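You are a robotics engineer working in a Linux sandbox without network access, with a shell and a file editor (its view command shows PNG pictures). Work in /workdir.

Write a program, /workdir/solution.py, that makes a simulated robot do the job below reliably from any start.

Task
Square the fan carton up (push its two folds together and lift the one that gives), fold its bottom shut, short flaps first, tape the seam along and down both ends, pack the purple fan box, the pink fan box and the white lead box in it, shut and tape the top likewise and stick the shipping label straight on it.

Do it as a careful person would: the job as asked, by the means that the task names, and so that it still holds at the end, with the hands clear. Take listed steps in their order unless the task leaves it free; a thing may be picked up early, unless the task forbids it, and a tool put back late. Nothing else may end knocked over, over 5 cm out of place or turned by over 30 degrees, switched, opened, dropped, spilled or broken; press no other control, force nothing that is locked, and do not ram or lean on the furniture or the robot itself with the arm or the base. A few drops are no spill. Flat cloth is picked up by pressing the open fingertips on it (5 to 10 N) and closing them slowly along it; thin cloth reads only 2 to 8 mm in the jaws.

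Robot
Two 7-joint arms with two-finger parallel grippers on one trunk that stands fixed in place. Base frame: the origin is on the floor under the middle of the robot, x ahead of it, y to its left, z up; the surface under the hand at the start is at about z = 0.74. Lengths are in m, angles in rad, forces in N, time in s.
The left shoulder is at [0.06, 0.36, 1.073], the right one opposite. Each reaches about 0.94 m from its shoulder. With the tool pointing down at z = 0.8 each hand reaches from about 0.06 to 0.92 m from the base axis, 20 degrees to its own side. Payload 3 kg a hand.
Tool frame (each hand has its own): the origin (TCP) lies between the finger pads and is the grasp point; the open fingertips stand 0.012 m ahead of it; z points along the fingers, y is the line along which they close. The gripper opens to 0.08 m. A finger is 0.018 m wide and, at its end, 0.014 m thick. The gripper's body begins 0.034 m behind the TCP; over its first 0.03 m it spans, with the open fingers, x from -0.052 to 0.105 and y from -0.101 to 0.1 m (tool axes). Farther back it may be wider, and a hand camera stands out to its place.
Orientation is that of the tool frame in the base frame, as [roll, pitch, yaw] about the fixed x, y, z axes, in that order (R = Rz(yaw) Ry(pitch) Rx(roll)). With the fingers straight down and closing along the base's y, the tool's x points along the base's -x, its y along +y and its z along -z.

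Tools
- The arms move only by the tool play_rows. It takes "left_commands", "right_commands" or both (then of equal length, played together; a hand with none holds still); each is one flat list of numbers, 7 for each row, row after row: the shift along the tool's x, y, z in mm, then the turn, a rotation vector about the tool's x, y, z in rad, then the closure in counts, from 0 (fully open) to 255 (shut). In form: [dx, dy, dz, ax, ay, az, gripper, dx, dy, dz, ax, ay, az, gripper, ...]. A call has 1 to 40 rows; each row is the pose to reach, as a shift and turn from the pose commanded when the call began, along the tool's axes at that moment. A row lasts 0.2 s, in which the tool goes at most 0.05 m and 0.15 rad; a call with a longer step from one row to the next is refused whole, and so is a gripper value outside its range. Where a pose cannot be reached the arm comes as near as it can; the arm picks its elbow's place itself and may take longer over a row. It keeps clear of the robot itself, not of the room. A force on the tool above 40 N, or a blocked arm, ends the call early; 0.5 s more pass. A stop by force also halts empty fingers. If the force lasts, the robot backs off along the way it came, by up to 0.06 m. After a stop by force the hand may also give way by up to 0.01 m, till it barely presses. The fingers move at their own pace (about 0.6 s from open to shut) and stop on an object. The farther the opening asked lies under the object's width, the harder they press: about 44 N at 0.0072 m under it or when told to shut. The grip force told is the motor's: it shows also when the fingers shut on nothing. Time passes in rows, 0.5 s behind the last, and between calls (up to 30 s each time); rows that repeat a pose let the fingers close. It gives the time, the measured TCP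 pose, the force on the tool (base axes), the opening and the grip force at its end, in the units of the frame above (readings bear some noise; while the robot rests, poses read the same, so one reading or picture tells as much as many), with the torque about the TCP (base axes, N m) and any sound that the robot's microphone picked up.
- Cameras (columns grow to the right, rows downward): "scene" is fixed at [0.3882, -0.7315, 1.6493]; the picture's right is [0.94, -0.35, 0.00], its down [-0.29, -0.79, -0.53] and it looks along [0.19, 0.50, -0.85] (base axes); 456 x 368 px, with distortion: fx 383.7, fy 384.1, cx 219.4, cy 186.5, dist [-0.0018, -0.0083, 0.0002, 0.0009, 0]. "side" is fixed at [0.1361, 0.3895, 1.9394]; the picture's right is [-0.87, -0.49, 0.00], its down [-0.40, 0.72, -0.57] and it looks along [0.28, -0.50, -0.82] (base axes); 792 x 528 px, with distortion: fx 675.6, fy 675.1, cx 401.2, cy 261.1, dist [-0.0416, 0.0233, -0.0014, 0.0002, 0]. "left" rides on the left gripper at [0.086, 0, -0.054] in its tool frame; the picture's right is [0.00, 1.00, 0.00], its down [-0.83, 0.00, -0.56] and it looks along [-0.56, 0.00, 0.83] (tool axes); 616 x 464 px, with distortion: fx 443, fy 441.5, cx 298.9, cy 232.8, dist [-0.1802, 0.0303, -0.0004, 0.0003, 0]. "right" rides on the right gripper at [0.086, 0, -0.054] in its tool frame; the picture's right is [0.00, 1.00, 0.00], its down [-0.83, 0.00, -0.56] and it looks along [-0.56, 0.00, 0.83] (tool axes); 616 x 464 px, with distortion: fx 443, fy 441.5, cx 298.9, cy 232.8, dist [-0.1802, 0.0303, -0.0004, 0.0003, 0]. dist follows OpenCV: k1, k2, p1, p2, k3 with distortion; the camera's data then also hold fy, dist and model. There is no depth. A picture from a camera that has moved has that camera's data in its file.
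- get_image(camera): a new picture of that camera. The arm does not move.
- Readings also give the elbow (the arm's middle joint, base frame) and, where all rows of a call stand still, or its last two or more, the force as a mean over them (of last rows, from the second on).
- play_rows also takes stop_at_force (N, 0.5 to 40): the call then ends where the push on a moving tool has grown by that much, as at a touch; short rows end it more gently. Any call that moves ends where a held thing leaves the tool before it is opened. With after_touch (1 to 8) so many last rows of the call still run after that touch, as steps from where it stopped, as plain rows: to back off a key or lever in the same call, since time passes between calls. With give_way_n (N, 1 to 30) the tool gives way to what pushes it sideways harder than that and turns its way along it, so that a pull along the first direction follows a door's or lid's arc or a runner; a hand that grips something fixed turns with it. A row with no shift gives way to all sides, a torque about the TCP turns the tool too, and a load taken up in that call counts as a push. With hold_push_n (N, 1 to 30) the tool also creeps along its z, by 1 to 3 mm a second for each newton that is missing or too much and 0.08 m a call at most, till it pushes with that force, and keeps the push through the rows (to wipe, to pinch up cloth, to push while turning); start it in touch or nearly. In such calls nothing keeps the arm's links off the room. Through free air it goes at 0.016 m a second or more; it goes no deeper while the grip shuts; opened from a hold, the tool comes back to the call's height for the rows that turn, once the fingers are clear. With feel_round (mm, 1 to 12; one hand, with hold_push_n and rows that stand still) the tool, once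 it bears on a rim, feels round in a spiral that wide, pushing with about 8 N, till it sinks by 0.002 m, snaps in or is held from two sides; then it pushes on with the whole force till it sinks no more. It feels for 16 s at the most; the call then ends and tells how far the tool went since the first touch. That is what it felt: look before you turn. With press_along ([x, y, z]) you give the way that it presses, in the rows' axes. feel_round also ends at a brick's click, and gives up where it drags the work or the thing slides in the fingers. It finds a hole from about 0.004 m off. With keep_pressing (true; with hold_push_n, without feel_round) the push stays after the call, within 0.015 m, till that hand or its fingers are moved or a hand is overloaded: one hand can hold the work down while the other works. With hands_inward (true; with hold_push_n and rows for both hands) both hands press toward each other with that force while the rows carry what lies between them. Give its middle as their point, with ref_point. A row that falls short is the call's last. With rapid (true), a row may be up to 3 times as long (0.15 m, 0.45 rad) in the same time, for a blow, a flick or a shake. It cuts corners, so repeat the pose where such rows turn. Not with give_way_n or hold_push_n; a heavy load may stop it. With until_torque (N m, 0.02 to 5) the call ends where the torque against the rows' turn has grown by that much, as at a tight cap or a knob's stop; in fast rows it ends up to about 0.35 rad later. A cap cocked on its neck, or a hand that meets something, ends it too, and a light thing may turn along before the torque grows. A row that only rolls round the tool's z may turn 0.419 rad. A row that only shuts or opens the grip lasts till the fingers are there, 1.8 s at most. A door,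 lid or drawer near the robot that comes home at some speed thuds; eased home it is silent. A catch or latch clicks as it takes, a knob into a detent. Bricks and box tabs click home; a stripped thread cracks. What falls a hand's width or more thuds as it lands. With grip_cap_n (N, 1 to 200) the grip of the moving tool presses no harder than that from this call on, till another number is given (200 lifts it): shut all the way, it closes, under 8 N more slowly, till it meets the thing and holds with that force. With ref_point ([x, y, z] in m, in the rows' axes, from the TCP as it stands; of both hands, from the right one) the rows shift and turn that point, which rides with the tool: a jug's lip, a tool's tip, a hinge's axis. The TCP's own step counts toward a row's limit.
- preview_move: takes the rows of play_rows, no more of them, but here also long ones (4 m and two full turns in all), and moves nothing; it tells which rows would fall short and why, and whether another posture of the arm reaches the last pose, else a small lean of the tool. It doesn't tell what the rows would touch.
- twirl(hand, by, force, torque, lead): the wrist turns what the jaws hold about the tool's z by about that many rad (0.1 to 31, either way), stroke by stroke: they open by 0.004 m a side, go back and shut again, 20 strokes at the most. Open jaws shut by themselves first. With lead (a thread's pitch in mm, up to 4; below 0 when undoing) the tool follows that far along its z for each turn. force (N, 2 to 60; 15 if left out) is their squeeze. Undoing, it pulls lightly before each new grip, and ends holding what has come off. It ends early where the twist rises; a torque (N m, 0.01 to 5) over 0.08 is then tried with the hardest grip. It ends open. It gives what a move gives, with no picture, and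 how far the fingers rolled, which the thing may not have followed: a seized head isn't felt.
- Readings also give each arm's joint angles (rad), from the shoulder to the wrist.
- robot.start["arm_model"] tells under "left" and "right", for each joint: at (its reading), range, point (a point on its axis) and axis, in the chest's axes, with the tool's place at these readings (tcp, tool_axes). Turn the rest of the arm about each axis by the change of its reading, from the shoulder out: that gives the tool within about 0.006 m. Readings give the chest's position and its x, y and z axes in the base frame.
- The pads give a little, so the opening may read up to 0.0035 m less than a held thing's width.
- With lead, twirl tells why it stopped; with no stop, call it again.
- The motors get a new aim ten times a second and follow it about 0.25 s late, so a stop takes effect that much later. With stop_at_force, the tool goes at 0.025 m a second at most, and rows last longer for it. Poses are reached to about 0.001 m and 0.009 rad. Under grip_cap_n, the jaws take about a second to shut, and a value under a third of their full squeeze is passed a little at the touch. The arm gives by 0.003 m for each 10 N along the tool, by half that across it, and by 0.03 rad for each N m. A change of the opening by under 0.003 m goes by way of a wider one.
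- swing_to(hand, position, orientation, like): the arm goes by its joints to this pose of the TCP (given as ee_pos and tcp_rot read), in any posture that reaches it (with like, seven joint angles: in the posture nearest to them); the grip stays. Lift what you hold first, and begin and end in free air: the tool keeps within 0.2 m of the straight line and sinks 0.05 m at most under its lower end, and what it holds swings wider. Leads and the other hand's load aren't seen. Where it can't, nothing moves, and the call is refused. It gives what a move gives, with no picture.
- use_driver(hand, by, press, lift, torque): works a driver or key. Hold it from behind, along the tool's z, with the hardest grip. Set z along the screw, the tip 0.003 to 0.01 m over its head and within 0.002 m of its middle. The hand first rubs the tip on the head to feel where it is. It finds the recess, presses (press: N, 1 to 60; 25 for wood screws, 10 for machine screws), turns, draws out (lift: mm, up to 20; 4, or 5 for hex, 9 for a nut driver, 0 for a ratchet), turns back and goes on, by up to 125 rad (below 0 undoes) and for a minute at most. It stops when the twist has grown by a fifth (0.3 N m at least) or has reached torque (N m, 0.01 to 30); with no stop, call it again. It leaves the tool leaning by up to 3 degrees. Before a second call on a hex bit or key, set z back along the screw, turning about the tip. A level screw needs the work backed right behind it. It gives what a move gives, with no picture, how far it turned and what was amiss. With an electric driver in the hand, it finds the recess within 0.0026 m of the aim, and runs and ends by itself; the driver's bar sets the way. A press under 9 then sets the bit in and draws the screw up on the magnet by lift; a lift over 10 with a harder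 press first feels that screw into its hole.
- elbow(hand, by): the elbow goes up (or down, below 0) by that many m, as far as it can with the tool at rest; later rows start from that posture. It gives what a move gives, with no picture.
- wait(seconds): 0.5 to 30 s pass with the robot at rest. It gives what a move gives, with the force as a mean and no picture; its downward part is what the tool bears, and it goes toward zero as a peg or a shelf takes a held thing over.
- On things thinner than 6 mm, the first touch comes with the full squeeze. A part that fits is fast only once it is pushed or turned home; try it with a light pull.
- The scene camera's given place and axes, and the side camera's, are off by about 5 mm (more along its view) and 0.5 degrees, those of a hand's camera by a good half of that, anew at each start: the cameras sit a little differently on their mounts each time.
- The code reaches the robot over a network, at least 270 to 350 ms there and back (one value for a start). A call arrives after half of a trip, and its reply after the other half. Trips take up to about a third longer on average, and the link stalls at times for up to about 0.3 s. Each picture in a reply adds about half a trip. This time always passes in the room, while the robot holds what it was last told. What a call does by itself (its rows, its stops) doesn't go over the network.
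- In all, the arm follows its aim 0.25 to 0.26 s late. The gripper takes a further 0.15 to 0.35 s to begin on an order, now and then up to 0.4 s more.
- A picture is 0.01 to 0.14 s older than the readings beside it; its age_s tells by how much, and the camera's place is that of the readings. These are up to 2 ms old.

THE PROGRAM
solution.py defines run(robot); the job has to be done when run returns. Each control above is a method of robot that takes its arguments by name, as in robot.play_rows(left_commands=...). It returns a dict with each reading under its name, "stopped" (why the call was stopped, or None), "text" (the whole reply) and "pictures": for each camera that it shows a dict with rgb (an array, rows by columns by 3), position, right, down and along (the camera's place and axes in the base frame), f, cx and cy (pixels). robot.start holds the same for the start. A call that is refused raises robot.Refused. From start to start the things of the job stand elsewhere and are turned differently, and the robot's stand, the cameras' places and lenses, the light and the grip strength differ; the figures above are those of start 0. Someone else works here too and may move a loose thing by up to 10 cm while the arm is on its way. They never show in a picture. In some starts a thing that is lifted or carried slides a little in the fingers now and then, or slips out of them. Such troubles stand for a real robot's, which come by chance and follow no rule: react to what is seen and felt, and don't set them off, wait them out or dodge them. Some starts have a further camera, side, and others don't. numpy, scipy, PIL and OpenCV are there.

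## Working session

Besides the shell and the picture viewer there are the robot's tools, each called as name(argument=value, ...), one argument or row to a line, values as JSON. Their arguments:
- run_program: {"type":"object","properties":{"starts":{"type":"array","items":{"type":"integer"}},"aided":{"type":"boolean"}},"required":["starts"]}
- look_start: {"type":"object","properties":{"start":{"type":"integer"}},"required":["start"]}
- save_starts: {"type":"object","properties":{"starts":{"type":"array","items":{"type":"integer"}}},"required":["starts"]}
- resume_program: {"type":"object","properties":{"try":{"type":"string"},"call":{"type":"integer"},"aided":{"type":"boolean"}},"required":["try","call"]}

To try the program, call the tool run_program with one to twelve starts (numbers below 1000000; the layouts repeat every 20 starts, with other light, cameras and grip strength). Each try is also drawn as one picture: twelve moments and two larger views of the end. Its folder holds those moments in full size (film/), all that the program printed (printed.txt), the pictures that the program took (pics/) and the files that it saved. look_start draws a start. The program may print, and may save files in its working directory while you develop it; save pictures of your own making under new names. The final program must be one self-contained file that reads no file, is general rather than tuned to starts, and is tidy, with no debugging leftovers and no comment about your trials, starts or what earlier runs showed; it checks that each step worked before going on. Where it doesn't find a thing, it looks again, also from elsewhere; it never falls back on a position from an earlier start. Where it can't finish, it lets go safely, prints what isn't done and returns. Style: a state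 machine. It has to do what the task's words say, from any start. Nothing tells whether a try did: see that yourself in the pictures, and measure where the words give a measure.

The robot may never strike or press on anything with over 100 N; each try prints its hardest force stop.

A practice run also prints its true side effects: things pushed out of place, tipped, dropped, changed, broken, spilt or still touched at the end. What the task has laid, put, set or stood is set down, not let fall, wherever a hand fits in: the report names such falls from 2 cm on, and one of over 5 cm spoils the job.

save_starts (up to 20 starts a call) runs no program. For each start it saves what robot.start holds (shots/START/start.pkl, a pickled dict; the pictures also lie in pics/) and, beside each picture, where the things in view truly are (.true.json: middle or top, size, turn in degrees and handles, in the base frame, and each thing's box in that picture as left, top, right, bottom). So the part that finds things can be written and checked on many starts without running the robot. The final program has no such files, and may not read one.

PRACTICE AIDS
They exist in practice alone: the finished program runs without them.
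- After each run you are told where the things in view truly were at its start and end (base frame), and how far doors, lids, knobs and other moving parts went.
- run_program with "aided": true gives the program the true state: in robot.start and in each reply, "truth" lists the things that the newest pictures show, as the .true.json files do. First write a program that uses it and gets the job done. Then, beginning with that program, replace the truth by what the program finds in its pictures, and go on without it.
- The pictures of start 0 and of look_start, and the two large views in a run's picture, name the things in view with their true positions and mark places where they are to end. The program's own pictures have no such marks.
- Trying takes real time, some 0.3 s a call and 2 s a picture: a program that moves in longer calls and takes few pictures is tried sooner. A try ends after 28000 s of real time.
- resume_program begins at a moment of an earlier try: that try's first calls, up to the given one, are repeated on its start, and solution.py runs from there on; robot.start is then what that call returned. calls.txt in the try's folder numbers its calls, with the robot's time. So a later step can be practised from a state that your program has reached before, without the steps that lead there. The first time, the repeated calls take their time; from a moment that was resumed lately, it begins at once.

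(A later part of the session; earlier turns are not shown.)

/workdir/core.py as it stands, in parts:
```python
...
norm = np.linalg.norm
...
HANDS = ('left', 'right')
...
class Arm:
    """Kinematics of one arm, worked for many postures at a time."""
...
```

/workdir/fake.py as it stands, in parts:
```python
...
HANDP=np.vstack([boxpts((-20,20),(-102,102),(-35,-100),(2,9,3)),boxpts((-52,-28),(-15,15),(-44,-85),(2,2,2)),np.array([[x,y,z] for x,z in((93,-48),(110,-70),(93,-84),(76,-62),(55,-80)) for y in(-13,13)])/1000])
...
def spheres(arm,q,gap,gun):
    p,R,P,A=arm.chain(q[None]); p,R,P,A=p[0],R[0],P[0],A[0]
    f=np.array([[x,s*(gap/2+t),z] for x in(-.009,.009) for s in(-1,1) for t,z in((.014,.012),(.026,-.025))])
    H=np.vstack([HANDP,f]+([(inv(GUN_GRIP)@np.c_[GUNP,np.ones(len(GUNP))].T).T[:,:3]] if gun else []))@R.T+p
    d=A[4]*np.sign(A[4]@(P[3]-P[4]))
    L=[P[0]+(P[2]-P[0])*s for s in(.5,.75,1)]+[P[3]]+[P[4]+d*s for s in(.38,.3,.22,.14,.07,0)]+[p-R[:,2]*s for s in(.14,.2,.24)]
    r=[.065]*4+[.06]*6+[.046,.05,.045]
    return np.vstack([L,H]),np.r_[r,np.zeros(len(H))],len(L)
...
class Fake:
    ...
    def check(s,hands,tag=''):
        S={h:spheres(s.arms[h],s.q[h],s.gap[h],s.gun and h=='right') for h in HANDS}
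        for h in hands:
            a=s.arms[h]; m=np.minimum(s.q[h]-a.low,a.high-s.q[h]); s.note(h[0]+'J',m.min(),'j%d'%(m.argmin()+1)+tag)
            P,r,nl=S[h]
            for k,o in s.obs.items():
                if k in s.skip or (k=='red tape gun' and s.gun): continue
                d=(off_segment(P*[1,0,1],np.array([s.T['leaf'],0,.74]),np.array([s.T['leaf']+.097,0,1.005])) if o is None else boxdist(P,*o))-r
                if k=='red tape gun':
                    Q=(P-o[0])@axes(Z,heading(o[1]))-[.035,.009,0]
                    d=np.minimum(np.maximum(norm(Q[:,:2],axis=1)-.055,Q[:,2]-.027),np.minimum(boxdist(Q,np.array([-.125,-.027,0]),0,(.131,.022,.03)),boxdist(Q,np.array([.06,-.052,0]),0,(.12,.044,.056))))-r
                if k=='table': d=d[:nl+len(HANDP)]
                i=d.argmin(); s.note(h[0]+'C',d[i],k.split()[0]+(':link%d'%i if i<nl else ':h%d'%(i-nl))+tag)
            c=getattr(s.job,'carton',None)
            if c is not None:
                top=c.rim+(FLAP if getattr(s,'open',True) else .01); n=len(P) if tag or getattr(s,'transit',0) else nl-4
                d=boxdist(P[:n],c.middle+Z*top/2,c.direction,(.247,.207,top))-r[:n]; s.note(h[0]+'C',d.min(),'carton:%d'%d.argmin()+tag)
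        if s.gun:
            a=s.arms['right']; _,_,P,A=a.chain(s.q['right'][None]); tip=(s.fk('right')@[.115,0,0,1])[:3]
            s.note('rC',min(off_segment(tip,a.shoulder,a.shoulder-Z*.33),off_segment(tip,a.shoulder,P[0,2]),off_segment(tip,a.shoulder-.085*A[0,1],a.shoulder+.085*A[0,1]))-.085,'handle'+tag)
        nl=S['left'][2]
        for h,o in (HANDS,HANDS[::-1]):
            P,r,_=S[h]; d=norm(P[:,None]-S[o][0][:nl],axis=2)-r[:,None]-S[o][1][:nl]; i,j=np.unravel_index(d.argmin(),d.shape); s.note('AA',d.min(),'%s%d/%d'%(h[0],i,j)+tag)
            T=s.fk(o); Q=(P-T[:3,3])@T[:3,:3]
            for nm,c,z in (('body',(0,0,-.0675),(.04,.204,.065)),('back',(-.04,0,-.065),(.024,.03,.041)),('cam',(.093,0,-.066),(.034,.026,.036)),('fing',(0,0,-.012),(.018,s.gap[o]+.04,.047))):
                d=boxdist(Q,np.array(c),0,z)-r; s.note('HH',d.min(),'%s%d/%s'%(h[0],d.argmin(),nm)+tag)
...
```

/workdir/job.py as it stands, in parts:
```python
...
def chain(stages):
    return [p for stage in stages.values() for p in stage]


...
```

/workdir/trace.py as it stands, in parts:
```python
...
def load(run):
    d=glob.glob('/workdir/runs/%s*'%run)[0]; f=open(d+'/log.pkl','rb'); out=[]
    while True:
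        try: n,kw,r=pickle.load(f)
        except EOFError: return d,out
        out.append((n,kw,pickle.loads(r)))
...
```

```bash
cd /workdir && export OMP_NUM_THREADS=1 OPENBLAS_NUM_THREADS=1 && sed -n 333p job.py && cat > aa.py <<'E'
import sys,glob,os,pickle
src=open('fake.py').read().split('class Fake')[0]; exec(src)
from trace import load
def segs(arm,q):
    p,R,P,A=arm.chain(q[None]); p,R,P,A=p[0],R[0],P[0],A[0]
    return dict(sh=P[0],j3=P[2],el=P[3],wr=P[4],j7=P[6],fl=p-R[:,2]*.1034,tcp=p),R
out=[]
for d in sorted(glob.glob('runs/*')):
    if not os.path.exists(d+'/log.pkl'): continue
    try: _,L=load(os.path.basename(d))
    except Exception as e: continue
    st=L[0][2]
    if 'arm_model' not in st: continue
    arms={h:Arm(st,h) for h in HANDS}
    for i,(n,kw,r) in enumerate(L):
        if not isinstance(r,dict) or 'left_joint angles' not in r or n=='get_image': continue
        q={h:np.array(r[h+'_joint angles']) for h in HANDS}; g={h:r[h+'_finger_gap'] for h in HANDS}
        bad='meet the other' in r.get('text','')
        out.append((os.path.basename(d),i,bad,q,g,{h:spheres(arms[h],q[h],g[h],False) for h in HANDS},{h:segs(arms[h],q[h]) for h in HANDS},[l for l in r.get('text','').split('\n') if 'meet' in l]))
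pickle.dump(out,open('aa.pkl','wb'))
rows=[]
for d,i,bad,q,g,S,G,t in out:
    P,r,nl=S['left']; Q,s,_=S['right']; D=norm(P[:,None]-Q,axis=2)-r[:,None]-s; a,b=np.unravel_index(D.argmin(),D.shape)
    D2=norm(P[:nl,None]-Q[:nl],axis=2); a2,b2=np.unravel_index(D2.argmin(),D2.shape)
    rows.append((D.min(),d,i,bad,a,b,D2.min(),a2,b2,t))
for r in rows:
    if r[3]: print('BAD %.3f %s %d  %d/%d  axis %.3f %d/%d'%(r[0],r[1],r[2],*r[4:9]),r[9][0][-60:])
for r in sorted([r for r in rows if not r[3]],key=lambda r:r[0])[:25]: print('ok  %.3f %s %d  %d/%d  axis %.3f %d/%d'%(r[0],r[1],r[2],*r[4:9]))
E
python3 aa.py
```

```text
        hands.move(right=far_flap, speed=0.07)
BAD 0.042 019_start6 27  12/7  axis 0.147 12/7  arm would meet the other arm; short by 0.007 m and 0.0 rad)
BAD 0.043 019_start6 28  12/7  axis 0.148 12/7 e arm would meet the other arm; short by 0.01 m and 0.0 rad)
BAD 0.008 023_start6 22  42/66  axis 0.214 10/10 rm would meet the other arm; short by 0.008 m and 0.017 rad)
BAD 0.124 035_start6 37  15/40  axis 0.244 12/0  arm would meet the other arm; short by 0.012 m and 0.0 rad)
BAD 0.046 047_start41 68  40/37  axis 0.199 11/9  arm would meet the other arm; short by 0.021 m and 0.0 rad)
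BAD 0.045 047_start41 81  42/39  axis 0.196 11/9  arm would meet the other arm; short by 0.021 m and 0.0 rad)
BAD 0.045 047_start41 94  40/37  axis 0.200 11/9  arm would meet the other arm; short by 0.021 m and 0.0 rad)
BAD 0.045 047_start41 107  40/37  axis 0.199 11/9 e arm would meet the other arm; short by 0.02 m and 0.0 rad)
BAD 0.068 047_start44 62  12/0  axis 0.178 12/0  arm would meet the other arm; short by 0.021 m and 0.0 rad)
BAD 0.066 047_start44 94  12/0  axis 0.176 12/0  arm would meet the other arm; short by 0.024 m and 0.0 rad)
BAD 0.067 047_start44 126  12/0  axis 0.177 12/0  arm would meet the other arm; short by 0.029 m and 0.0 rad)
BAD 0.065 047_start44 158  12/0  axis 0.175 12/0  arm would meet the other arm; short by 0.029 m and 0.0 rad)
BAD 0.096 047_start53 62  12/0  axis 0.206 12/0  arm would meet the other arm; short by 0.029 m and 0.0 rad)
BAD 0.099 047_start53 94  12/0  axis 0.209 12/0  arm would meet the other arm; short by 0.023 m and 0.0 rad)
BAD 0.098 047_start53 126  12/0  axis 0.208 12/0  arm would meet the other arm; short by 0.024 m and 0.0 rad)
BAD 0.098 047_start53 158  12/0  axis 0.208 12/0  arm would meet the other arm; short by 0.026 m and 0.0 rad)
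ok  0.001 023_start6 21  41/65  axis 0.213 10/10
ok  0.014 047_start57 78  34/42  axis 0.216 10/9
ok  0.016 045_start26 65  87/40  axis 0.222 10/9
ok  0.016 045_start26 370  8/7  axis 0.136 8/7
ok  0.017 045_start26 369  8/7  axis 0.137 8/7
ok  0.017 045_start26 371  8/7  axis 0.137 8/7
ok  0.017 045_start26 372  8/7  axis 0.137 8/7
ok  0.018 045_start36 65  87/40  axis 0.227 10/9
ok  0.018 043_start22 64  87/40  axis 0.218 10/9
ok  0.019 045_start22 81  87/40  axis 0.221 10/9
ok  0.019 045_start30 81  87/40  axis 0.221 10/9
ok  0.020 045_start26 368  8/7  axis 0.140 8/7
ok  0.020 043_start26 74  87/40  axis 0.223 10/9
ok  0.021 042_start22 64  87/40  axis 0.222 10/9
ok  0.021 041_start26 58  37/42  axis 0.227 10/9
ok  0.021 045_start30 284  87/40  axis 0.219 9/9
ok  0.021 044_start22 80  87/40  axis 0.222 10/9
ok  0.022 045_start22 286  87/40  axis 0.219 9/9
ok  0.022 043_start26 52  42/36  axis 0.187 12/12
ok  0.022 043_start26 54  42/36  axis 0.191 12/12
ok  0.023 045_start36 283  87/40  axis 0.220 9/9
ok  0.023 045_start26 45  42/36  axis 0.190 12/12
ok  0.023 043_start26 53  42/36  axis 0.191 12/12
ok  0.023 042_start26 64  87/40  axis 0.228 10/9
ok  0.023 045_start26 44  42/36  axis 0.192 10/10
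```

```bash
cd /workdir && export OMP_NUM_THREADS=1 OPENBLAS_NUM_THREADS=1 && cat > aa2.py <<'E'
import pickle,numpy as np
np.set_printoptions(precision=3,suppress=True,linewidth=170)
out=pickle.load(open('aa.pkl','rb'))
def pts(G,S):
    g,R=G; t=g['tcp']
    P={'sh':g['sh'],'shlow':g['sh']-[0,0,.15],'up':(g['sh']+g['j3'])/2,'j3':g['j3'],'el':g['el'],'f1':S[0][5],'f2':S[0][7],'wr':g['wr'],'j7':g['j7'],'fl':g['fl'],'b+':t+R@[0,.09,-.07],'b-':t+R@[0,-.09,-.07],'cam':t+R@[.093,0,-.066],'tcp':t}
    return list(P),np.array(list(P.values()))
Ds=[]
for d,i,bad,q,g,S,G,t in out:
    names,A=pts(G['left'],S['left']); _,B=pts(G['right'],S['right'])
    Ds.append(np.linalg.norm(A[:,None]-B,axis=2))
Ds=np.array(Ds); bad=np.array([o[2] for o in out])
near=bad.copy()
for k in range(1,4): near[k:]|=bad[:-k]
m=Ds[~near].min(0); m=np.minimum(m,m.T)
print(names); 
for n,r in zip(names,m): print('%5s'%n,r)
for o,D in zip(out,Ds):
    if o[2]:
        e=D-m; idx=np.argsort(e,axis=None)[:5]
        print(o[0],o[1],' '.join('%s/%s %.3f(%.3f)'%(names[i//14],names[i%14],D.flat[i],m.flat[i]) for i in idx))
E
python3 aa2.py
```

```text
['sh', 'shlow', 'up', 'j3', 'el', 'f1', 'f2', 'wr', 'j7', 'fl', 'b+', 'b-', 'cam', 'tcp']
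   sh [0.72  0.735 0.562 0.405 0.395 0.304 0.287 0.248 0.235 0.234 0.261 0.212 0.151 0.244]
shlow [0.735 0.72  0.584 0.437 0.426 0.35  0.332 0.265 0.196 0.196 0.288 0.111 0.163 0.222]
   up [0.562 0.584 0.547 0.39  0.385 0.278 0.255 0.213 0.239 0.237 0.265 0.245 0.196 0.305]
   j3 [0.405 0.437 0.39  0.418 0.375 0.294 0.285 0.258 0.27  0.271 0.237 0.317 0.188 0.265]
   el [0.395 0.426 0.385 0.375 0.364 0.3   0.241 0.234 0.201 0.203 0.166 0.247 0.124 0.184]
   f1 [0.304 0.35  0.278 0.294 0.3   0.248 0.183 0.225 0.218 0.218 0.231 0.237 0.123 0.227]
   f2 [0.287 0.332 0.255 0.285 0.241 0.183 0.16  0.146 0.213 0.212 0.181 0.195 0.175 0.242]
   wr [0.248 0.265 0.213 0.258 0.234 0.225 0.146 0.194 0.174 0.174 0.101 0.158 0.133 0.185]
   j7 [0.235 0.196 0.239 0.27  0.201 0.218 0.213 0.174 0.188 0.188 0.112 0.112 0.121 0.141]
   fl [0.234 0.196 0.237 0.271 0.203 0.218 0.212 0.174 0.188 0.188 0.113 0.113 0.124 0.14 ]
   b+ [0.261 0.288 0.265 0.237 0.166 0.231 0.181 0.101 0.112 0.113 0.097 0.026 0.088 0.105]
   b- [0.212 0.111 0.245 0.317 0.247 0.237 0.195 0.158 0.112 0.113 0.026 0.061 0.113 0.075]
  cam [0.151 0.163 0.196 0.188 0.124 0.123 0.175 0.133 0.121 0.124 0.088 0.113 0.087 0.084]
  tcp [0.244 0.222 0.305 0.265 0.184 0.227 0.242 0.185 0.141 0.14  0.105 0.075 0.084 0.098]
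019_start6 27 sh/shlow 0.735(0.735) shlow/sh 0.735(0.735) shlow/shlow 0.720(0.720) sh/sh 0.720(0.720) fl/f2 0.213(0.212)
019_start6 28 fl/f2 0.209(0.212) j7/f2 0.212(0.213) b-/f2 0.194(0.195) sh/shlow 0.735(0.735) shlow/sh 0.735(0.735)
023_start6 22 sh/shlow 0.735(0.735) shlow/sh 0.735(0.735) shlow/shlow 0.720(0.720) sh/sh 0.720(0.720) b-/b+ 0.026(0.026)
035_start6 37 b+/shlow 0.271(0.288) sh/shlow 0.735(0.735) shlow/sh 0.735(0.735) shlow/shlow 0.720(0.720) sh/sh 0.720(0.720)
047_start41 68 sh/shlow 0.735(0.735) shlow/sh 0.735(0.735) shlow/shlow 0.720(0.720) sh/sh 0.720(0.720) cam/b+ 0.107(0.088)
047_start41 81 sh/shlow 0.735(0.735) shlow/sh 0.735(0.735) shlow/shlow 0.720(0.720) sh/sh 0.720(0.720) cam/b+ 0.105(0.088)
047_start41 94 sh/shlow 0.735(0.735) shlow/sh 0.735(0.735) shlow/shlow 0.720(0.720) sh/sh 0.720(0.720) cam/b+ 0.107(0.088)
047_start41 107 sh/shlow 0.735(0.735) shlow/sh 0.735(0.735) shlow/shlow 0.720(0.720) sh/sh 0.720(0.720) cam/b+ 0.108(0.088)
047_start44 62 fl/sh 0.225(0.234) j7/sh 0.227(0.235) sh/shlow 0.735(0.735) shlow/sh 0.735(0.735) shlow/shlow 0.720(0.720)
047_start44 94 fl/sh 0.221(0.234) j7/sh 0.223(0.235) sh/shlow 0.735(0.735) shlow/sh 0.735(0.735) shlow/shlow 0.720(0.720)
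047_start44 126 fl/sh 0.220(0.234) j7/sh 0.221(0.235) sh/shlow 0.735(0.735) shlow/sh 0.735(0.735) shlow/shlow 0.720(0.720)
047_start44 158 fl/sh 0.221(0.234) j7/sh 0.222(0.235) sh/shlow 0.735(0.735) shlow/sh 0.735(0.735) shlow/shlow 0.720(0.720)
047_start53 62 sh/shlow 0.735(0.735) shlow/sh 0.735(0.735) shlow/shlow 0.720(0.720) sh/sh 0.720(0.720) fl/sh 0.236(0.234)
047_start53 94 sh/shlow 0.735(0.735) shlow/sh 0.735(0.735) shlow/shlow 0.720(0.720) sh/sh 0.720(0.720) fl/sh 0.239(0.234)
047_start53 126 sh/shlow 0.735(0.735) shlow/sh 0.735(0.735) shlow/shlow 0.720(0.720) sh/sh 0.720(0.720) fl/sh 0.238(0.234)
047_start53 158 sh/shlow 0.735(0.735) shlow/sh 0.735(0.735) shlow/shlow 0.720(0.720) sh/sh 0.720(0.720) fl/sh 0.239(0.234)
```

```bash
cd /workdir && export OMP_NUM_THREADS=1 OPENBLAS_NUM_THREADS=1 && python3 - <<'E'
import sys; sys.path.insert(0,'/workdir')
from trace import load
import numpy as np
np.set_printoptions(precision=3,suppress=True,linewidth=170)
for run,i in (('047_start44',62),('047_start53',62),('047_start41',68)):
    d,L=load(run); n,kw,r=L[i]
    print(run,np.reshape(kw['left_commands'],(-1,7))[-4:], len(kw['left_commands'])//7)
    print(L[i-1][2]['left_ee_pos'],r['left_ee_pos'],np.linalg.norm(np.array(L[i-1][2]['left_ee_pos'])-r['left_ee_pos']),L[i-1][2]['t'],r['t'])
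    print(r['text'])
E
```

```text
047_start44 [[-17.795 -17.777  21.872   0.      0.      0.    255.   ]
 [-35.591 -35.555  43.745   0.      0.      0.    255.   ]
 [-53.386 -53.332  65.617   0.      0.      0.    255.   ]] 3
[0.2796, -0.1632, 1.0747] [0.2932, -0.1869, 1.0384] 0.045435008528666526 153.3 154.6
t: 154.6
left_ee_pos: [0.2932, -0.1869, 1.0384]
left_tcp_rot: [2.129, 0.0, 1.602]
left_force: [-0.6, 0.4, 0.1]
left_moment: [0.02, 0.0, 0.01]
left_finger_gap: 0.0005
left_grasp_force: 32.5
left_joint angles: [0.567, 0.272, 0.906, 2.079, -1.342, 1.299, 0.613]
left_elbow: [0.14, 0.2328, 1.3656]
left hand out of reach, approached as far as the arm can: row 2 (row 2: the arm would meet the other arm; short by 0.021 m and 0.0 rad)
right_ee_pos: [0.5831, -0.1046, 1.0266]
right_tcp_rot: [3.141, -0.002, 2.073]
right_force: [-1.1, 0.4, -0.1]
right_moment: [0.0, 0.03, -0.06]
right_finger_gap: 0.0032
right_grasp_force: 42.9
right_joint angles: [0.04, 0.159, 0.431, 2.004, -0.077, 0.997, 1.578]
right_elbow: [0.1831, -0.3222, 1.374]
left joints allow a turn about the tool's z of: [4.189, -1.396]
chest position: [0.0, -0.0, 1.0729]
chest axes: [[1.0, -0.0001, -0.0001], [0.0001, 1.0, 0.0], [0.0001, 0.0, 1.0]]
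047_start53 [[-17.365 -17.357  22.545   0.      0.      0.    255.   ]
 [-34.731 -34.714  45.091   0.      0.      0.    255.   ]
 [-52.096 -52.07   67.636   0.      0.      0.    255.   ]] 3
[0.3279, -0.2019, 1.0747] [0.3366, -0.2447, 1.0167] 0.07260530283663863 155.0 156.5
t: 156.5
left_ee_pos: [0.3366, -0.2447, 1.0167]
left_tcp_rot: [2.131, 0.0, 1.319]
left_force: [-0.9, -0.2, -0.4]
left_moment: [-0.01, -0.02, 0.01]
left_finger_gap: 0.0
left_grasp_force: 29.8
left_joint angles: [1.105, 0.295, 0.192, 1.995, -1.454, 0.867, 0.501]
left_elbow: [0.1208, 0.2005, 1.3524]
left hand out of reach, approached as far as the arm can: row 3 (row 3: the arm would meet the other arm; short by 0.029 m and 0.0 rad)
right_ee_pos: [0.6422, -0.2324, 1.0269]
right_tcp_rot: [3.142, 0.0, 1.835]
right_force: [0.2, -0.4, -0.2]
right_moment: [0.12, 0.02, -0.09]
right_finger_gap: 0.0029
right_grasp_force: 39.5
right_joint angles: [-0.469, 0.243, 0.73, 1.946, -0.19, 1.021, 1.651]
right_elbow: [0.2045, -0.3713, 1.3627]
left joints allow a turn about the tool's z of: [4.014, -1.571]
chest position: [0.0001, -0.0001, 1.0731]
chest axes: [[1.0, 0.0, 0.0], [0.0, 1.0, 0.0], [0.0, 0.0, 1.0]]
047_start41 [[ 311.81  -220.912   40.       0.       0.       0.      96.   ]
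 [ 342.991 -243.003   44.       0.       0.       0.      96.   ]
 [ 342.991 -243.003   44.       0.       0.       0.      96.   ]
 [ 342.991 -243.003   44.       0.       0.       0.      96.   ]] 13
[0.4597, 0.3004, 1.1231] [0.3462, -0.084, 1.0818] 0.40292840555115994 156.7 160.4
t: 160.4
left_ee_pos: [0.3462, -0.084, 1.0818]
left_tcp_rot: [-3.142, 0.0, -2.473]
left_force: [0.1, 0.5, -0.5]
left_moment: [0.0, -0.03, 0.04]
left_finger_gap: 0.0501
left_grasp_force: 0.1
left_joint angles: [-0.543, -0.518, 1.375, 2.089, 0.545, 1.218, 1.267]
left_elbow: [-0.0193, 0.2172, 1.3538]
left hand out of reach, approached as far as the arm can: row 11 (row 11: the arm would meet the other arm; short by 0.021 m and 0.0 rad)
right_ee_pos: [0.402, -0.2915, 1.08]
right_tcp_rot: [-3.138, -0.002, -2.469]
right_force: [-0.3, 1.0, 0.5]
right_moment: [0.0, 0.01, 0.01]
right_finger_gap: 0.0502
right_grasp_force: 0.1
right_joint angles: [-0.391, -0.738, 0.525, 2.634, 0.367, 1.197, -0.796]
right_elbow: [-0.0731, -0.2618, 1.3556]
left joints allow a turn about the tool's z of: [5.236, -0.349]
right joints allow a turn about the tool's z of: [0.349, -4.189]
chest position: [-0.0001, 0.0002, 1.0729]
chest axes: [[1.0, -0.0001, 0.0001], [0.0001, 1.0, -0.0001], [-0.0001, 0.0001, 1.0]]
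```

```bash
cd /workdir && export OMP_NUM_THREADS=1 OPENBLAS_NUM_THREADS=1 && python3 - <<'E'
s=open('fake.py').read()
s=s.replace("L=[P[0]+(P[2]-P[0])*s for s in(.5,.75,1)]","L=[P[0]+A[1]*s for s in(-.07,.07)]+[P[0]-Z*s for s in(.1,.2)]+[P[0]+(P[2]-P[0])*s for s in(.5,.75,1)]")
s=s.replace("r=[.065]*4+","r=[.072]*2+[.065]*6+")
s=s.replace("S[h]\n            for k,o in s.obs","S[h]; P,r,nl=P[4:],r[4:],nl-4\n            for k,o in s.obs")
open('fake.py','w').write(s)
E
grep -n "nl=P\[4" fake.py; python3 aa.py | cut -c1-75
```

```text
39:            P,r,nl=S[h]; P,r,nl=P[4:],r[4:],nl-4
BAD 0.042 019_start6 27  16/11  axis 0.147 16/11  arm would meet the other 
BAD 0.043 019_start6 28  16/11  axis 0.148 16/11 e arm would meet the other
BAD 0.008 023_start6 22  46/70  axis 0.214 14/14 rm would meet the other ar
BAD 0.064 035_start6 37  82/1  axis 0.215 13/1  arm would meet the other ar
BAD 0.046 047_start41 68  44/41  axis 0.199 15/13  arm would meet the other
BAD 0.045 047_start41 81  46/43  axis 0.196 15/13  arm would meet the other
BAD 0.045 047_start41 94  44/41  axis 0.200 15/13  arm would meet the other
BAD 0.045 047_start41 107  44/41  axis 0.199 15/13 e arm would meet the oth
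BAD 0.016 047_start44 62  15/1  axis 0.138 16/1  arm would meet the other a
BAD 0.015 047_start44 94  15/1  axis 0.137 15/1  arm would meet the other a
BAD 0.015 047_start44 126  15/1  axis 0.137 15/1  arm would meet the other 
BAD 0.015 047_start44 158  15/1  axis 0.137 15/1  arm would meet the other 
BAD 0.013 047_start53 62  15/1  axis 0.135 15/1  arm would meet the other a
BAD 0.014 047_start53 94  15/1  axis 0.134 16/1  arm would meet the other a
BAD 0.013 047_start53 126  15/1  axis 0.134 16/1  arm would meet the other 
BAD 0.014 047_start53 158  15/1  axis 0.135 16/1  arm would meet the other 
ok  0.001 023_start6 21  45/69  axis 0.213 14/14
ok  0.013 047_start53 63  15/1  axis 0.135 15/1
ok  0.014 047_start57 78  38/46  axis 0.216 14/13
ok  0.014 047_start53 127  15/1  axis 0.134 16/1
ok  0.014 047_start53 95  15/1  axis 0.134 16/1
ok  0.014 047_start53 159  15/1  axis 0.135 16/1
ok  0.014 047_start44 159  15/1  axis 0.136 15/1
ok  0.015 047_start44 95  15/1  axis 0.137 15/1
ok  0.015 047_start53 160  15/1  axis 0.137 15/1
ok  0.016 047_start53 128  15/1  axis 0.138 15/1
ok  0.016 047_start53 129  15/1  axis 0.138 15/1
ok  0.016 047_start53 161  15/1  axis 0.138 15/1
ok  0.016 045_start26 65  91/44  axis 0.222 14/13
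ok  0.016 045_start26 370  12/11  axis 0.136 12/11
ok  0.017 047_start53 96  15/1  axis 0.139 15/1
ok  0.017 047_start44 63  15/1  axis 0.138 16/1
ok  0.017 047_start44 127  15/1  axis 0.139 15/1
ok  0.017 047_start53 97  15/1  axis 0.139 15/1
ok  0.017 045_start26 369  12/11  axis 0.137 12/11
ok  0.017 045_start26 371  12/11  axis 0.137 12/11
ok  0.017 045_start26 372  12/11  axis 0.137 12/11
ok  0.018 045_start36 65  91/44  axis 0.227 14/13
ok  0.018 043_start22 64  91/44  axis 0.218 14/13
ok  0.019 045_start22 81  91/44  axis 0.207 16/1
ok  0.019 047_start53 64  15/1  axis 0.141 15/1
```

```bash
cd /workdir && export OMP_NUM_THREADS=1 OPENBLAS_NUM_THREADS=1 && python3 - <<'E'
import pickle,numpy as np
np.set_printoptions(precision=3,suppress=True,linewidth=170)
out=pickle.load(open('aa.pkl','rb'))
seen=set()
for d,i,bad,q,g,S,G,t in out:
    (a,R),(b,Q)=G['left'],G['right']
    if R[2,2]<-.99 and Q[2,2]<-.99 and R[:,0]@Q[:,0]>.99 and np.linalg.norm(a['tcp']-b['tcp'])<.225 and (d not in seen or bad):
        seen.add(d); print(d,i,bad,R.T@(b['tcp']-a['tcp']),a['tcp'],q['left'],q['right'],R.T@(a['wr']-a['tcp']),R.T@(b['wr']-a['tcp']))
E
```

```text
023_start6 21 False [-0.001 -0.198  0.009] [ 0.462 -0.058  1.078] [0.766 0.065 0.031 1.981 0.038 1.049 1.482] [ 1.901 -0.335 -1.536  2.035 -0.3    1.126 -0.175] [ 0.008  0.088 -0.207] [ 0.098 -0.202 -0.193]
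023_start6 22 True [-0.009 -0.195  0.011] [ 0.457 -0.059  1.069] [0.768 0.061 0.035 2.012 0.044 1.012 1.482] [ 1.983 -0.66  -1.497  2.012 -0.614  1.237  0.054] [ 0.008  0.088 -0.207] [ 0.092 -0.224 -0.188]
024_start6 21 False [ 0.071 -0.181 -0.003] [ 0.494 -0.034  1.079] [ 0.356  0.117  0.398  1.911 -0.052  1.124  1.424] [-0.045 -0.136  0.311  2.19   0.049  1.082 -0.403] [ 0.013  0.087 -0.207] [ 0.151 -0.147 -0.21 ]
025_start6 21 False [ 0.071 -0.181 -0.003] [ 0.494 -0.034  1.079] [ 0.356  0.117  0.398  1.911 -0.052  1.124  1.424] [-0.045 -0.136  0.311  2.19   0.049  1.082 -0.403] [ 0.013  0.087 -0.207] [ 0.151 -0.147 -0.21 ]
026_start6 21 False [ 0.071 -0.181 -0.003] [ 0.494 -0.034  1.079] [ 0.356  0.117  0.398  1.911 -0.052  1.124  1.424] [-0.045 -0.136  0.311  2.19   0.049  1.082 -0.403] [ 0.013  0.087 -0.207] [ 0.151 -0.147 -0.21 ]
027_start6 21 False [ 0.071 -0.181 -0.003] [ 0.494 -0.034  1.079] [ 0.356  0.117  0.398  1.911 -0.052  1.124  1.424] [-0.045 -0.136  0.311  2.19   0.049  1.082 -0.403] [ 0.013  0.087 -0.207] [ 0.151 -0.147 -0.21 ]
028_start6 21 False [ 0.071 -0.181 -0.003] [ 0.494 -0.034  1.079] [ 0.356  0.117  0.398  1.911 -0.052  1.124  1.424] [-0.045 -0.136  0.311  2.19   0.049  1.082 -0.403] [ 0.013  0.087 -0.207] [ 0.151 -0.147 -0.21 ]
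029_start6 21 False [ 0.071 -0.181 -0.003] [ 0.494 -0.034  1.079] [ 0.356  0.117  0.398  1.911 -0.052  1.124  1.424] [-0.045 -0.136  0.311  2.19   0.049  1.082 -0.403] [ 0.013  0.087 -0.207] [ 0.151 -0.147 -0.21 ]
030_start6 21 False [ 0.071 -0.181 -0.003] [ 0.494 -0.034  1.079] [ 0.356  0.117  0.398  1.911 -0.052  1.124  1.424] [-0.045 -0.136  0.311  2.19   0.049  1.082 -0.403] [ 0.013  0.087 -0.207] [ 0.151 -0.147 -0.21 ]
031_start6 21 False [ 0.071 -0.181 -0.003] [ 0.494 -0.034  1.079] [ 0.356  0.117  0.398  1.911 -0.052  1.124  1.424] [-0.045 -0.136  0.311  2.19   0.049  1.082 -0.403] [ 0.013  0.087 -0.207] [ 0.151 -0.147 -0.21 ]
032_start6 21 False [ 0.071 -0.181 -0.003] [ 0.494 -0.034  1.079] [ 0.356  0.117  0.398  1.911 -0.052  1.124  1.424] [-0.045 -0.136  0.311  2.19   0.049  1.082 -0.403] [ 0.013  0.087 -0.207] [ 0.151 -0.147 -0.21 ]
033_start6 21 False [ 0.068 -0.184 -0.001] [ 0.493 -0.033  1.08 ] [ 0.36   0.112  0.391  1.916 -0.047  1.121  1.41 ] [-0.052 -0.131  0.318  2.189  0.049  1.077 -0.4  ] [ 0.014  0.087 -0.207] [ 0.15  -0.15  -0.208]
034_start6 21 False [ 0.071 -0.183 -0.001] [ 0.494 -0.035  1.079] [ 0.34   0.124  0.414  1.904 -0.047  1.127  1.419] [-0.052 -0.134  0.312  2.192  0.051  1.079 -0.412] [ 0.013  0.087 -0.207] [ 0.153 -0.148 -0.208]
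041_start22 36 False [ 0.089 -0.194  0.   ] [ 0.499 -0.167  1.08 ] [ 0.82   0.433  0.07   1.447 -0.026  1.267  1.618] [-0.185 -0.147  0.157  2.215  0.028  1.072 -0.768] [-0.004  0.088 -0.207] [ 0.154 -0.132 -0.206]
041_start26 36 False [ 0.063 -0.187 -0.   ] [ 0.479 -0.106  1.078] [ 0.429  0.257  0.452  1.744 -0.117  1.168  1.595] [-0.091 -0.175  0.222  2.246  0.047  1.063 -0.586] [-0.002  0.088 -0.207] [ 0.139 -0.139 -0.207]
042_start22 42 False [ 0.065 -0.183  0.001] [ 0.495 -0.175  1.08 ] [ 0.834  0.45   0.068  1.421 -0.028  1.279  1.627] [-0.178 -0.127  0.183  2.197  0.023  1.07  -0.731] [-0.005  0.088 -0.207] [ 0.131 -0.122 -0.205]
042_start26 42 False [ 0.071 -0.182  0.   ] [ 0.481 -0.095  1.08 ] [ 0.41   0.234  0.454  1.768 -0.112  1.168  1.569] [-0.094 -0.197  0.246  2.265  0.054  1.07  -0.552] [ 0.     0.088 -0.207] [ 0.145 -0.135 -0.207]
043_start22 42 False [ 0.074 -0.187  0.001] [ 0.495 -0.116  1.08 ] [ 0.429  0.321  0.461  1.655 -0.145  1.203  1.621] [-0.15  -0.147  0.246  2.213  0.04   1.072 -0.623] [-0.004  0.088 -0.207] [ 0.146 -0.136 -0.206]
043_start26 52 False [ 0.062 -0.178 -0.   ] [ 0.482 -0.043  1.079] [ 0.361  0.113  0.417  1.915 -0.052  1.129  1.456] [-0.059 -0.15   0.326  2.213  0.054  1.073 -0.421] [ 0.01   0.087 -0.207] [ 0.142 -0.141 -0.207]
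044_start22 42 False [ 0.067 -0.184  0.001] [ 0.493 -0.17   1.08 ] [ 0.834  0.424  0.066  1.461 -0.03   1.257  1.578] [-0.168 -0.164  0.169  2.234  0.038  1.07  -0.693] [-0.001  0.088 -0.207] [ 0.135 -0.129 -0.206]
045_start22 43 False [ 0.069 -0.182 -0.001] [ 0.494 -0.125  1.079] [ 0.457  0.34   0.447  1.628 -0.157  1.21   1.637] [-0.134 -0.145  0.229  2.208  0.037  1.079 -0.621] [-0.006  0.088 -0.207] [ 0.139 -0.13  -0.208]
045_start26 43 False [ 0.067 -0.179 -0.   ] [ 0.484 -0.093  1.079] [ 0.41   0.234  0.449  1.77  -0.112  1.162  1.566] [-0.096 -0.182  0.258  2.248  0.054  1.072 -0.541] [ 0.     0.088 -0.207] [ 0.142 -0.134 -0.208]
045_start30 43 False [ 0.066 -0.183  0.002] [ 0.481 -0.129  1.081] [ 0.469  0.319  0.449  1.653 -0.143  1.204  1.609] [-0.126 -0.202  0.211  2.272  0.052  1.068 -0.604] [-0.003  0.088 -0.207] [ 0.139 -0.133 -0.205]
045_start36 43 False [ 0.071 -0.184 -0.   ] [ 0.491 -0.149  1.078] [ 0.824  0.367  0.052  1.552 -0.019  1.227  1.562] [-0.145 -0.169  0.185  2.243  0.037  1.066 -0.665] [ 0.001  0.088 -0.207] [ 0.141 -0.13  -0.207]
047_start41 68 True [ 0.086 -0.197  0.001] [ 0.347 -0.084  1.081] [-0.543 -0.518  1.375  2.089  0.545  1.218  1.267] [-0.391 -0.738  0.525  2.634  0.367  1.197 -0.796] [ 0.026  0.084 -0.207] [ 0.147 -0.133 -0.205]
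047_start41 81 True [ 0.084 -0.195  0.   ] [ 0.348 -0.084  1.081] [-0.545 -0.504  1.382  2.087  0.529  1.211  1.278] [-0.384 -0.733  0.524  2.632  0.367  1.194 -0.785] [ 0.025  0.084 -0.207] [ 0.146 -0.131 -0.206]
047_start41 94 True [ 0.084 -0.197  0.003] [ 0.347 -0.083  1.081] [-0.536 -0.506  1.372  2.094  0.536  1.206  1.269] [-0.382 -0.731  0.52   2.635  0.368  1.19  -0.789] [ 0.026  0.084 -0.207] [ 0.148 -0.135 -0.204]
047_start41 107 True [ 0.084 -0.198  0.003] [ 0.347 -0.083  1.081] [-0.536 -0.506  1.372  2.094  0.532  1.208  1.269] [-0.394 -0.733  0.532  2.634  0.374  1.19  -0.792] [ 0.026  0.084 -0.207] [ 0.146 -0.135 -0.204]
047_start44 43 False [ 0.08  -0.192  0.   ] [ 0.386 -0.173  1.08 ] [-1.131 -0.483  1.967  1.728  0.469  1.25   1.442] [-0.506 -0.538  0.44   2.532  0.243  1.114 -0.953] [ 0.011  0.087 -0.207] [ 0.131 -0.119 -0.206]
047_start57 56 False [ 0.072 -0.187 -0.001] [ 0.594 -0.124  1.079] [ 0.501  0.593  0.342  1.232 -0.195  1.347  1.499] [-0.122  0.136  0.206  1.876 -0.028  1.133 -0.576] [ 0.006  0.088 -0.207] [ 0.146 -0.14  -0.208]
```

```bash
cd /workdir && export OMP_NUM_THREADS=1 OPENBLAS_NUM_THREADS=1 && cat > aa3.py <<'E'
import sys,glob,os,pickle,itertools
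src=open('fake.py').read().split('class Fake')[0]; exec(src)
out=pickle.load(open('aa.pkl','rb')); st=pickle.load(open('shots/6/start.pkl','rb')); arms={h:Arm(st,h) for h in HANDS}
def sph(arm,q,bs,ks):
    p,R,P,A=arm.chain(q[None]); p,R,P,A=p[0],R[0],P[0],A[0]
    d=A[4]*np.sign(A[4]@(P[3]-P[4])); y=A[5]*bs
    L=[(P[0]+A[1]*s,.072,'sh') for s in(-.07,.07)]+[(P[0]-Z*s,.065,'col') for s in(.1,.2)]+[(P[0]+(P[2]-P[0])*s,.06,'up') for s in(.5,.75,1)]+[(P[3]+A[3]*s,.058,'el') for s in(-.055,.055)]
    L+=[(P[4]+d*s+y*o,r,'f%d'%(s*100)) for s,o,r in((.38,0,.06),(.3,0,.06),(.23,0,.06),(.19,.04,.045),(.14,.07,.035),(.07,.085,.035),(0,.085,.048))]+[(P[4],.053,'wr')]
    L+=[(p-R[:,2]*s,r,'l7') for s,r in((.14,.046),(.2,.05),(.245,.045))]+[(p+R@[.045,.045*ks,-.128],.03,'knob')]
    L+=[(p+R@h,0,'h') for h in HANDP]
    return np.array([l[0] for l in L]),np.array([l[1] for l in L]),[l[2] for l in L]
bad=np.array([o[2] for o in out]); near=bad.copy()
for k in range(1,4): near[k:]|=bad[:-k]
sel=[i for i,o in enumerate(out) if bad[i] or (not near[i] and (norm(o[5]['left'][0][:,None]-o[5]['right'][0],axis=2)-o[5]['left'][1][:,None]-o[5]['right'][1]).min()<.09)]
print(len(sel))
for bl,br,kl,kr in itertools.product((1,-1),repeat=4):
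    res=[]
    for i in sel:
        q=out[i][3]; P,r,n=sph(arms['left'],q['left'],bl,kl); Q,s,m=sph(arms['right'],q['right'],br,kr)
        D=norm(P[:,None]-Q,axis=2)-r[:,None]-s; D[21:,21:]=1; a,b=np.unravel_index(D.argmin(),D.shape); res.append((D.min(),n[a]+'/'+m[b],out[i][0][:3]+out[i][0][9:],out[i][1],bad[i]))
    B={r[2]:r for r in res if r[4]}; o=sorted(r for r in res if not r[4])
    print(bl,br,kl,kr,'|',' '.join('%s %.3f %s;'%(k,v[0],v[1]) for k,v in B.items() if k[:3] in('019','035') or k=='04741'),'| ok',' '.join('%.3f %s %s:%d'%r[:4] for r in o[:1]))
E
python3 aa3.py
```

```text
654
1 1 1 1 | 0196 -0.002 l7/f14; 0356 0.064 h/sh; 04741 0.016 l7/f0; | ok -0.031 f0/f7 0346:47
1 1 1 -1 | 0196 -0.002 l7/f14; 0356 0.064 h/sh; 04741 0.016 l7/f0; | ok -0.031 f0/f7 0346:47
1 1 -1 1 | 0196 -0.002 l7/f14; 0356 0.064 h/sh; 04741 0.013 knob/f0; | ok -0.031 f0/f7 0346:47
1 1 -1 -1 | 0196 -0.002 l7/f14; 0356 0.064 h/sh; 04741 0.013 knob/f0; | ok -0.031 f0/f7 0346:47
1 -1 1 1 | 0196 0.070 l7/f23; 0356 0.064 h/sh; 04741 0.075 h/l7; | ok -0.003 f0/f14 04526:370
1 -1 1 -1 | 0196 0.070 l7/f23; 0356 0.064 h/sh; 04741 0.075 h/l7; | ok -0.003 f0/f14 04526:370
1 -1 -1 1 | 0196 0.070 l7/f23; 0356 0.064 h/sh; 04741 0.032 knob/h; | ok -0.003 f0/f14 04526:370
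1 -1 -1 -1 | 0196 0.070 l7/f23; 0356 0.064 h/sh; 04741 0.032 knob/h; | ok -0.003 f0/f14 04526:370
-1 1 1 1 | 0196 -0.002 l7/f14; 0356 0.016 f0/sh; 04741 0.011 f0/f7; | ok -0.004 l7/f0 04744:45
-1 1 1 -1 | 0196 -0.002 l7/f14; 0356 0.016 f0/sh; 04741 0.011 f0/f7; | ok -0.004 l7/f0 04744:45
-1 1 -1 1 | 0196 -0.002 l7/f14; 0356 0.016 f0/sh; 04741 0.011 f0/f7; | ok -0.004 l7/f0 04744:45
-1 1 -1 -1 | 0196 -0.002 l7/f14; 0356 0.016 f0/sh; 04741 0.011 f0/f7; | ok -0.004 l7/f0 04744:45
-1 -1 1 1 | 0196 0.070 l7/f23; 0356 0.016 f0/sh; 04741 0.075 h/l7; | ok 0.020 f0/up 0356:36
-1 -1 1 -1 | 0196 0.070 l7/f23; 0356 0.016 f0/sh; 04741 0.075 h/l7; | ok 0.008 h/knob 04757:78
-1 -1 -1 1 | 0196 0.070 l7/f23; 0356 0.016 f0/sh; 04741 0.032 knob/h; | ok 0.012 knob/h 04326:52
-1 -1 -1 -1 | 0196 0.070 l7/f23; 0356 0.016 f0/sh; 04741 0.032 knob/h; | ok 0.008 h/knob 04757:78
```

```bash
cd /workdir && export OMP_NUM_THREADS=1 OPENBLAS_NUM_THREADS=1 && cat >> aa3.py <<'E'
res=[]
for i in sel:
    q=out[i][3]; P,r,n=sph(arms['left'],q['left'],-1,1); Q,s,m=sph(arms['right'],q['right'],1,1)
    D=norm(P[:,None]-Q,axis=2)-r[:,None]-s; D[21:,21:]=1; a,b=np.unravel_index(D.argmin(),D.shape); res.append((D.min(),n[a]+'/'+m[b],out[i][0][:3]+out[i][0][9:],out[i][1],bad[i]))
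for r in sorted(res)[:34]: print('%.3f %s %s:%d %s'%r)
for h in HANDS: print(arms[h].chain(np.array([[0,0,0,1.5,0,1.5,0.]]))[3][0])
E
sed -i 's/^for bl,br,kl,kr in itertools.product((1,-1),repeat=4):/for bl,br,kl,kr in []:/' aa3.py; python3 aa3.py
```

```text
654
-0.004 l7/f0 04744:45 False
-0.004 l7/f0 04744:43 False
-0.003 l7/f0 04222:44 False
-0.003 l7/f0 04222:42 False
-0.003 l7/f0 04222:43 False
-0.003 l7/f0 04744:44 False
-0.002 l7/f14 0196:28 True
-0.001 l7/f14 0196:27 True
0.002 l7/f0 04422:44 False
0.003 l7/f0 04422:43 False
0.005 l7/f0 04422:42 False
0.009 f0/f7 04741:81 True
0.009 f0/f7 04741:113 False
0.009 f0/f7 04741:68 True
0.010 l7/f0 04536:44 False
0.010 h/f0 0196:40 False
0.010 f0/f7 04741:112 False
0.011 f0/f7 04741:111 False
0.011 l7/f0 04536:43 False
0.011 f0/f7 04741:107 True
0.011 l7/f0 04536:45 False
0.011 l7/f0 04522:43 False
0.011 f0/f7 04741:94 True
0.012 l7/f0 04530:45 False
0.012 l7/f0 04522:45 False
0.013 f0/f0 04753:49 False
0.013 l7/sh 04753:62 True
0.013 l7/f0 04530:43 False
0.013 l7/f0 04522:44 False
0.013 l7/f0 04530:44 False
0.013 l7/f0 0196:33 False
0.013 l7/sh 04753:126 True
0.013 l7/f0 0196:34 False
0.013 f0/f0 04536:261 False
[[ 0.    0.   -1.  ]
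 [ 0.    1.    0.  ]
 [ 0.    0.   -1.  ]
 [ 0.    1.   -0.  ]
 [-1.    0.   -0.07]
 [ 0.    1.    0.  ]
 [-0.14 -0.    0.99]]
[[ 0.    0.    1.  ]
 [ 0.    1.    0.  ]
 [ 0.    0.    1.  ]
 [ 0.    1.    0.  ]
 [ 1.   -0.    0.07]
 [ 0.    1.    0.  ]
 [ 0.14  0.   -0.99]]
```

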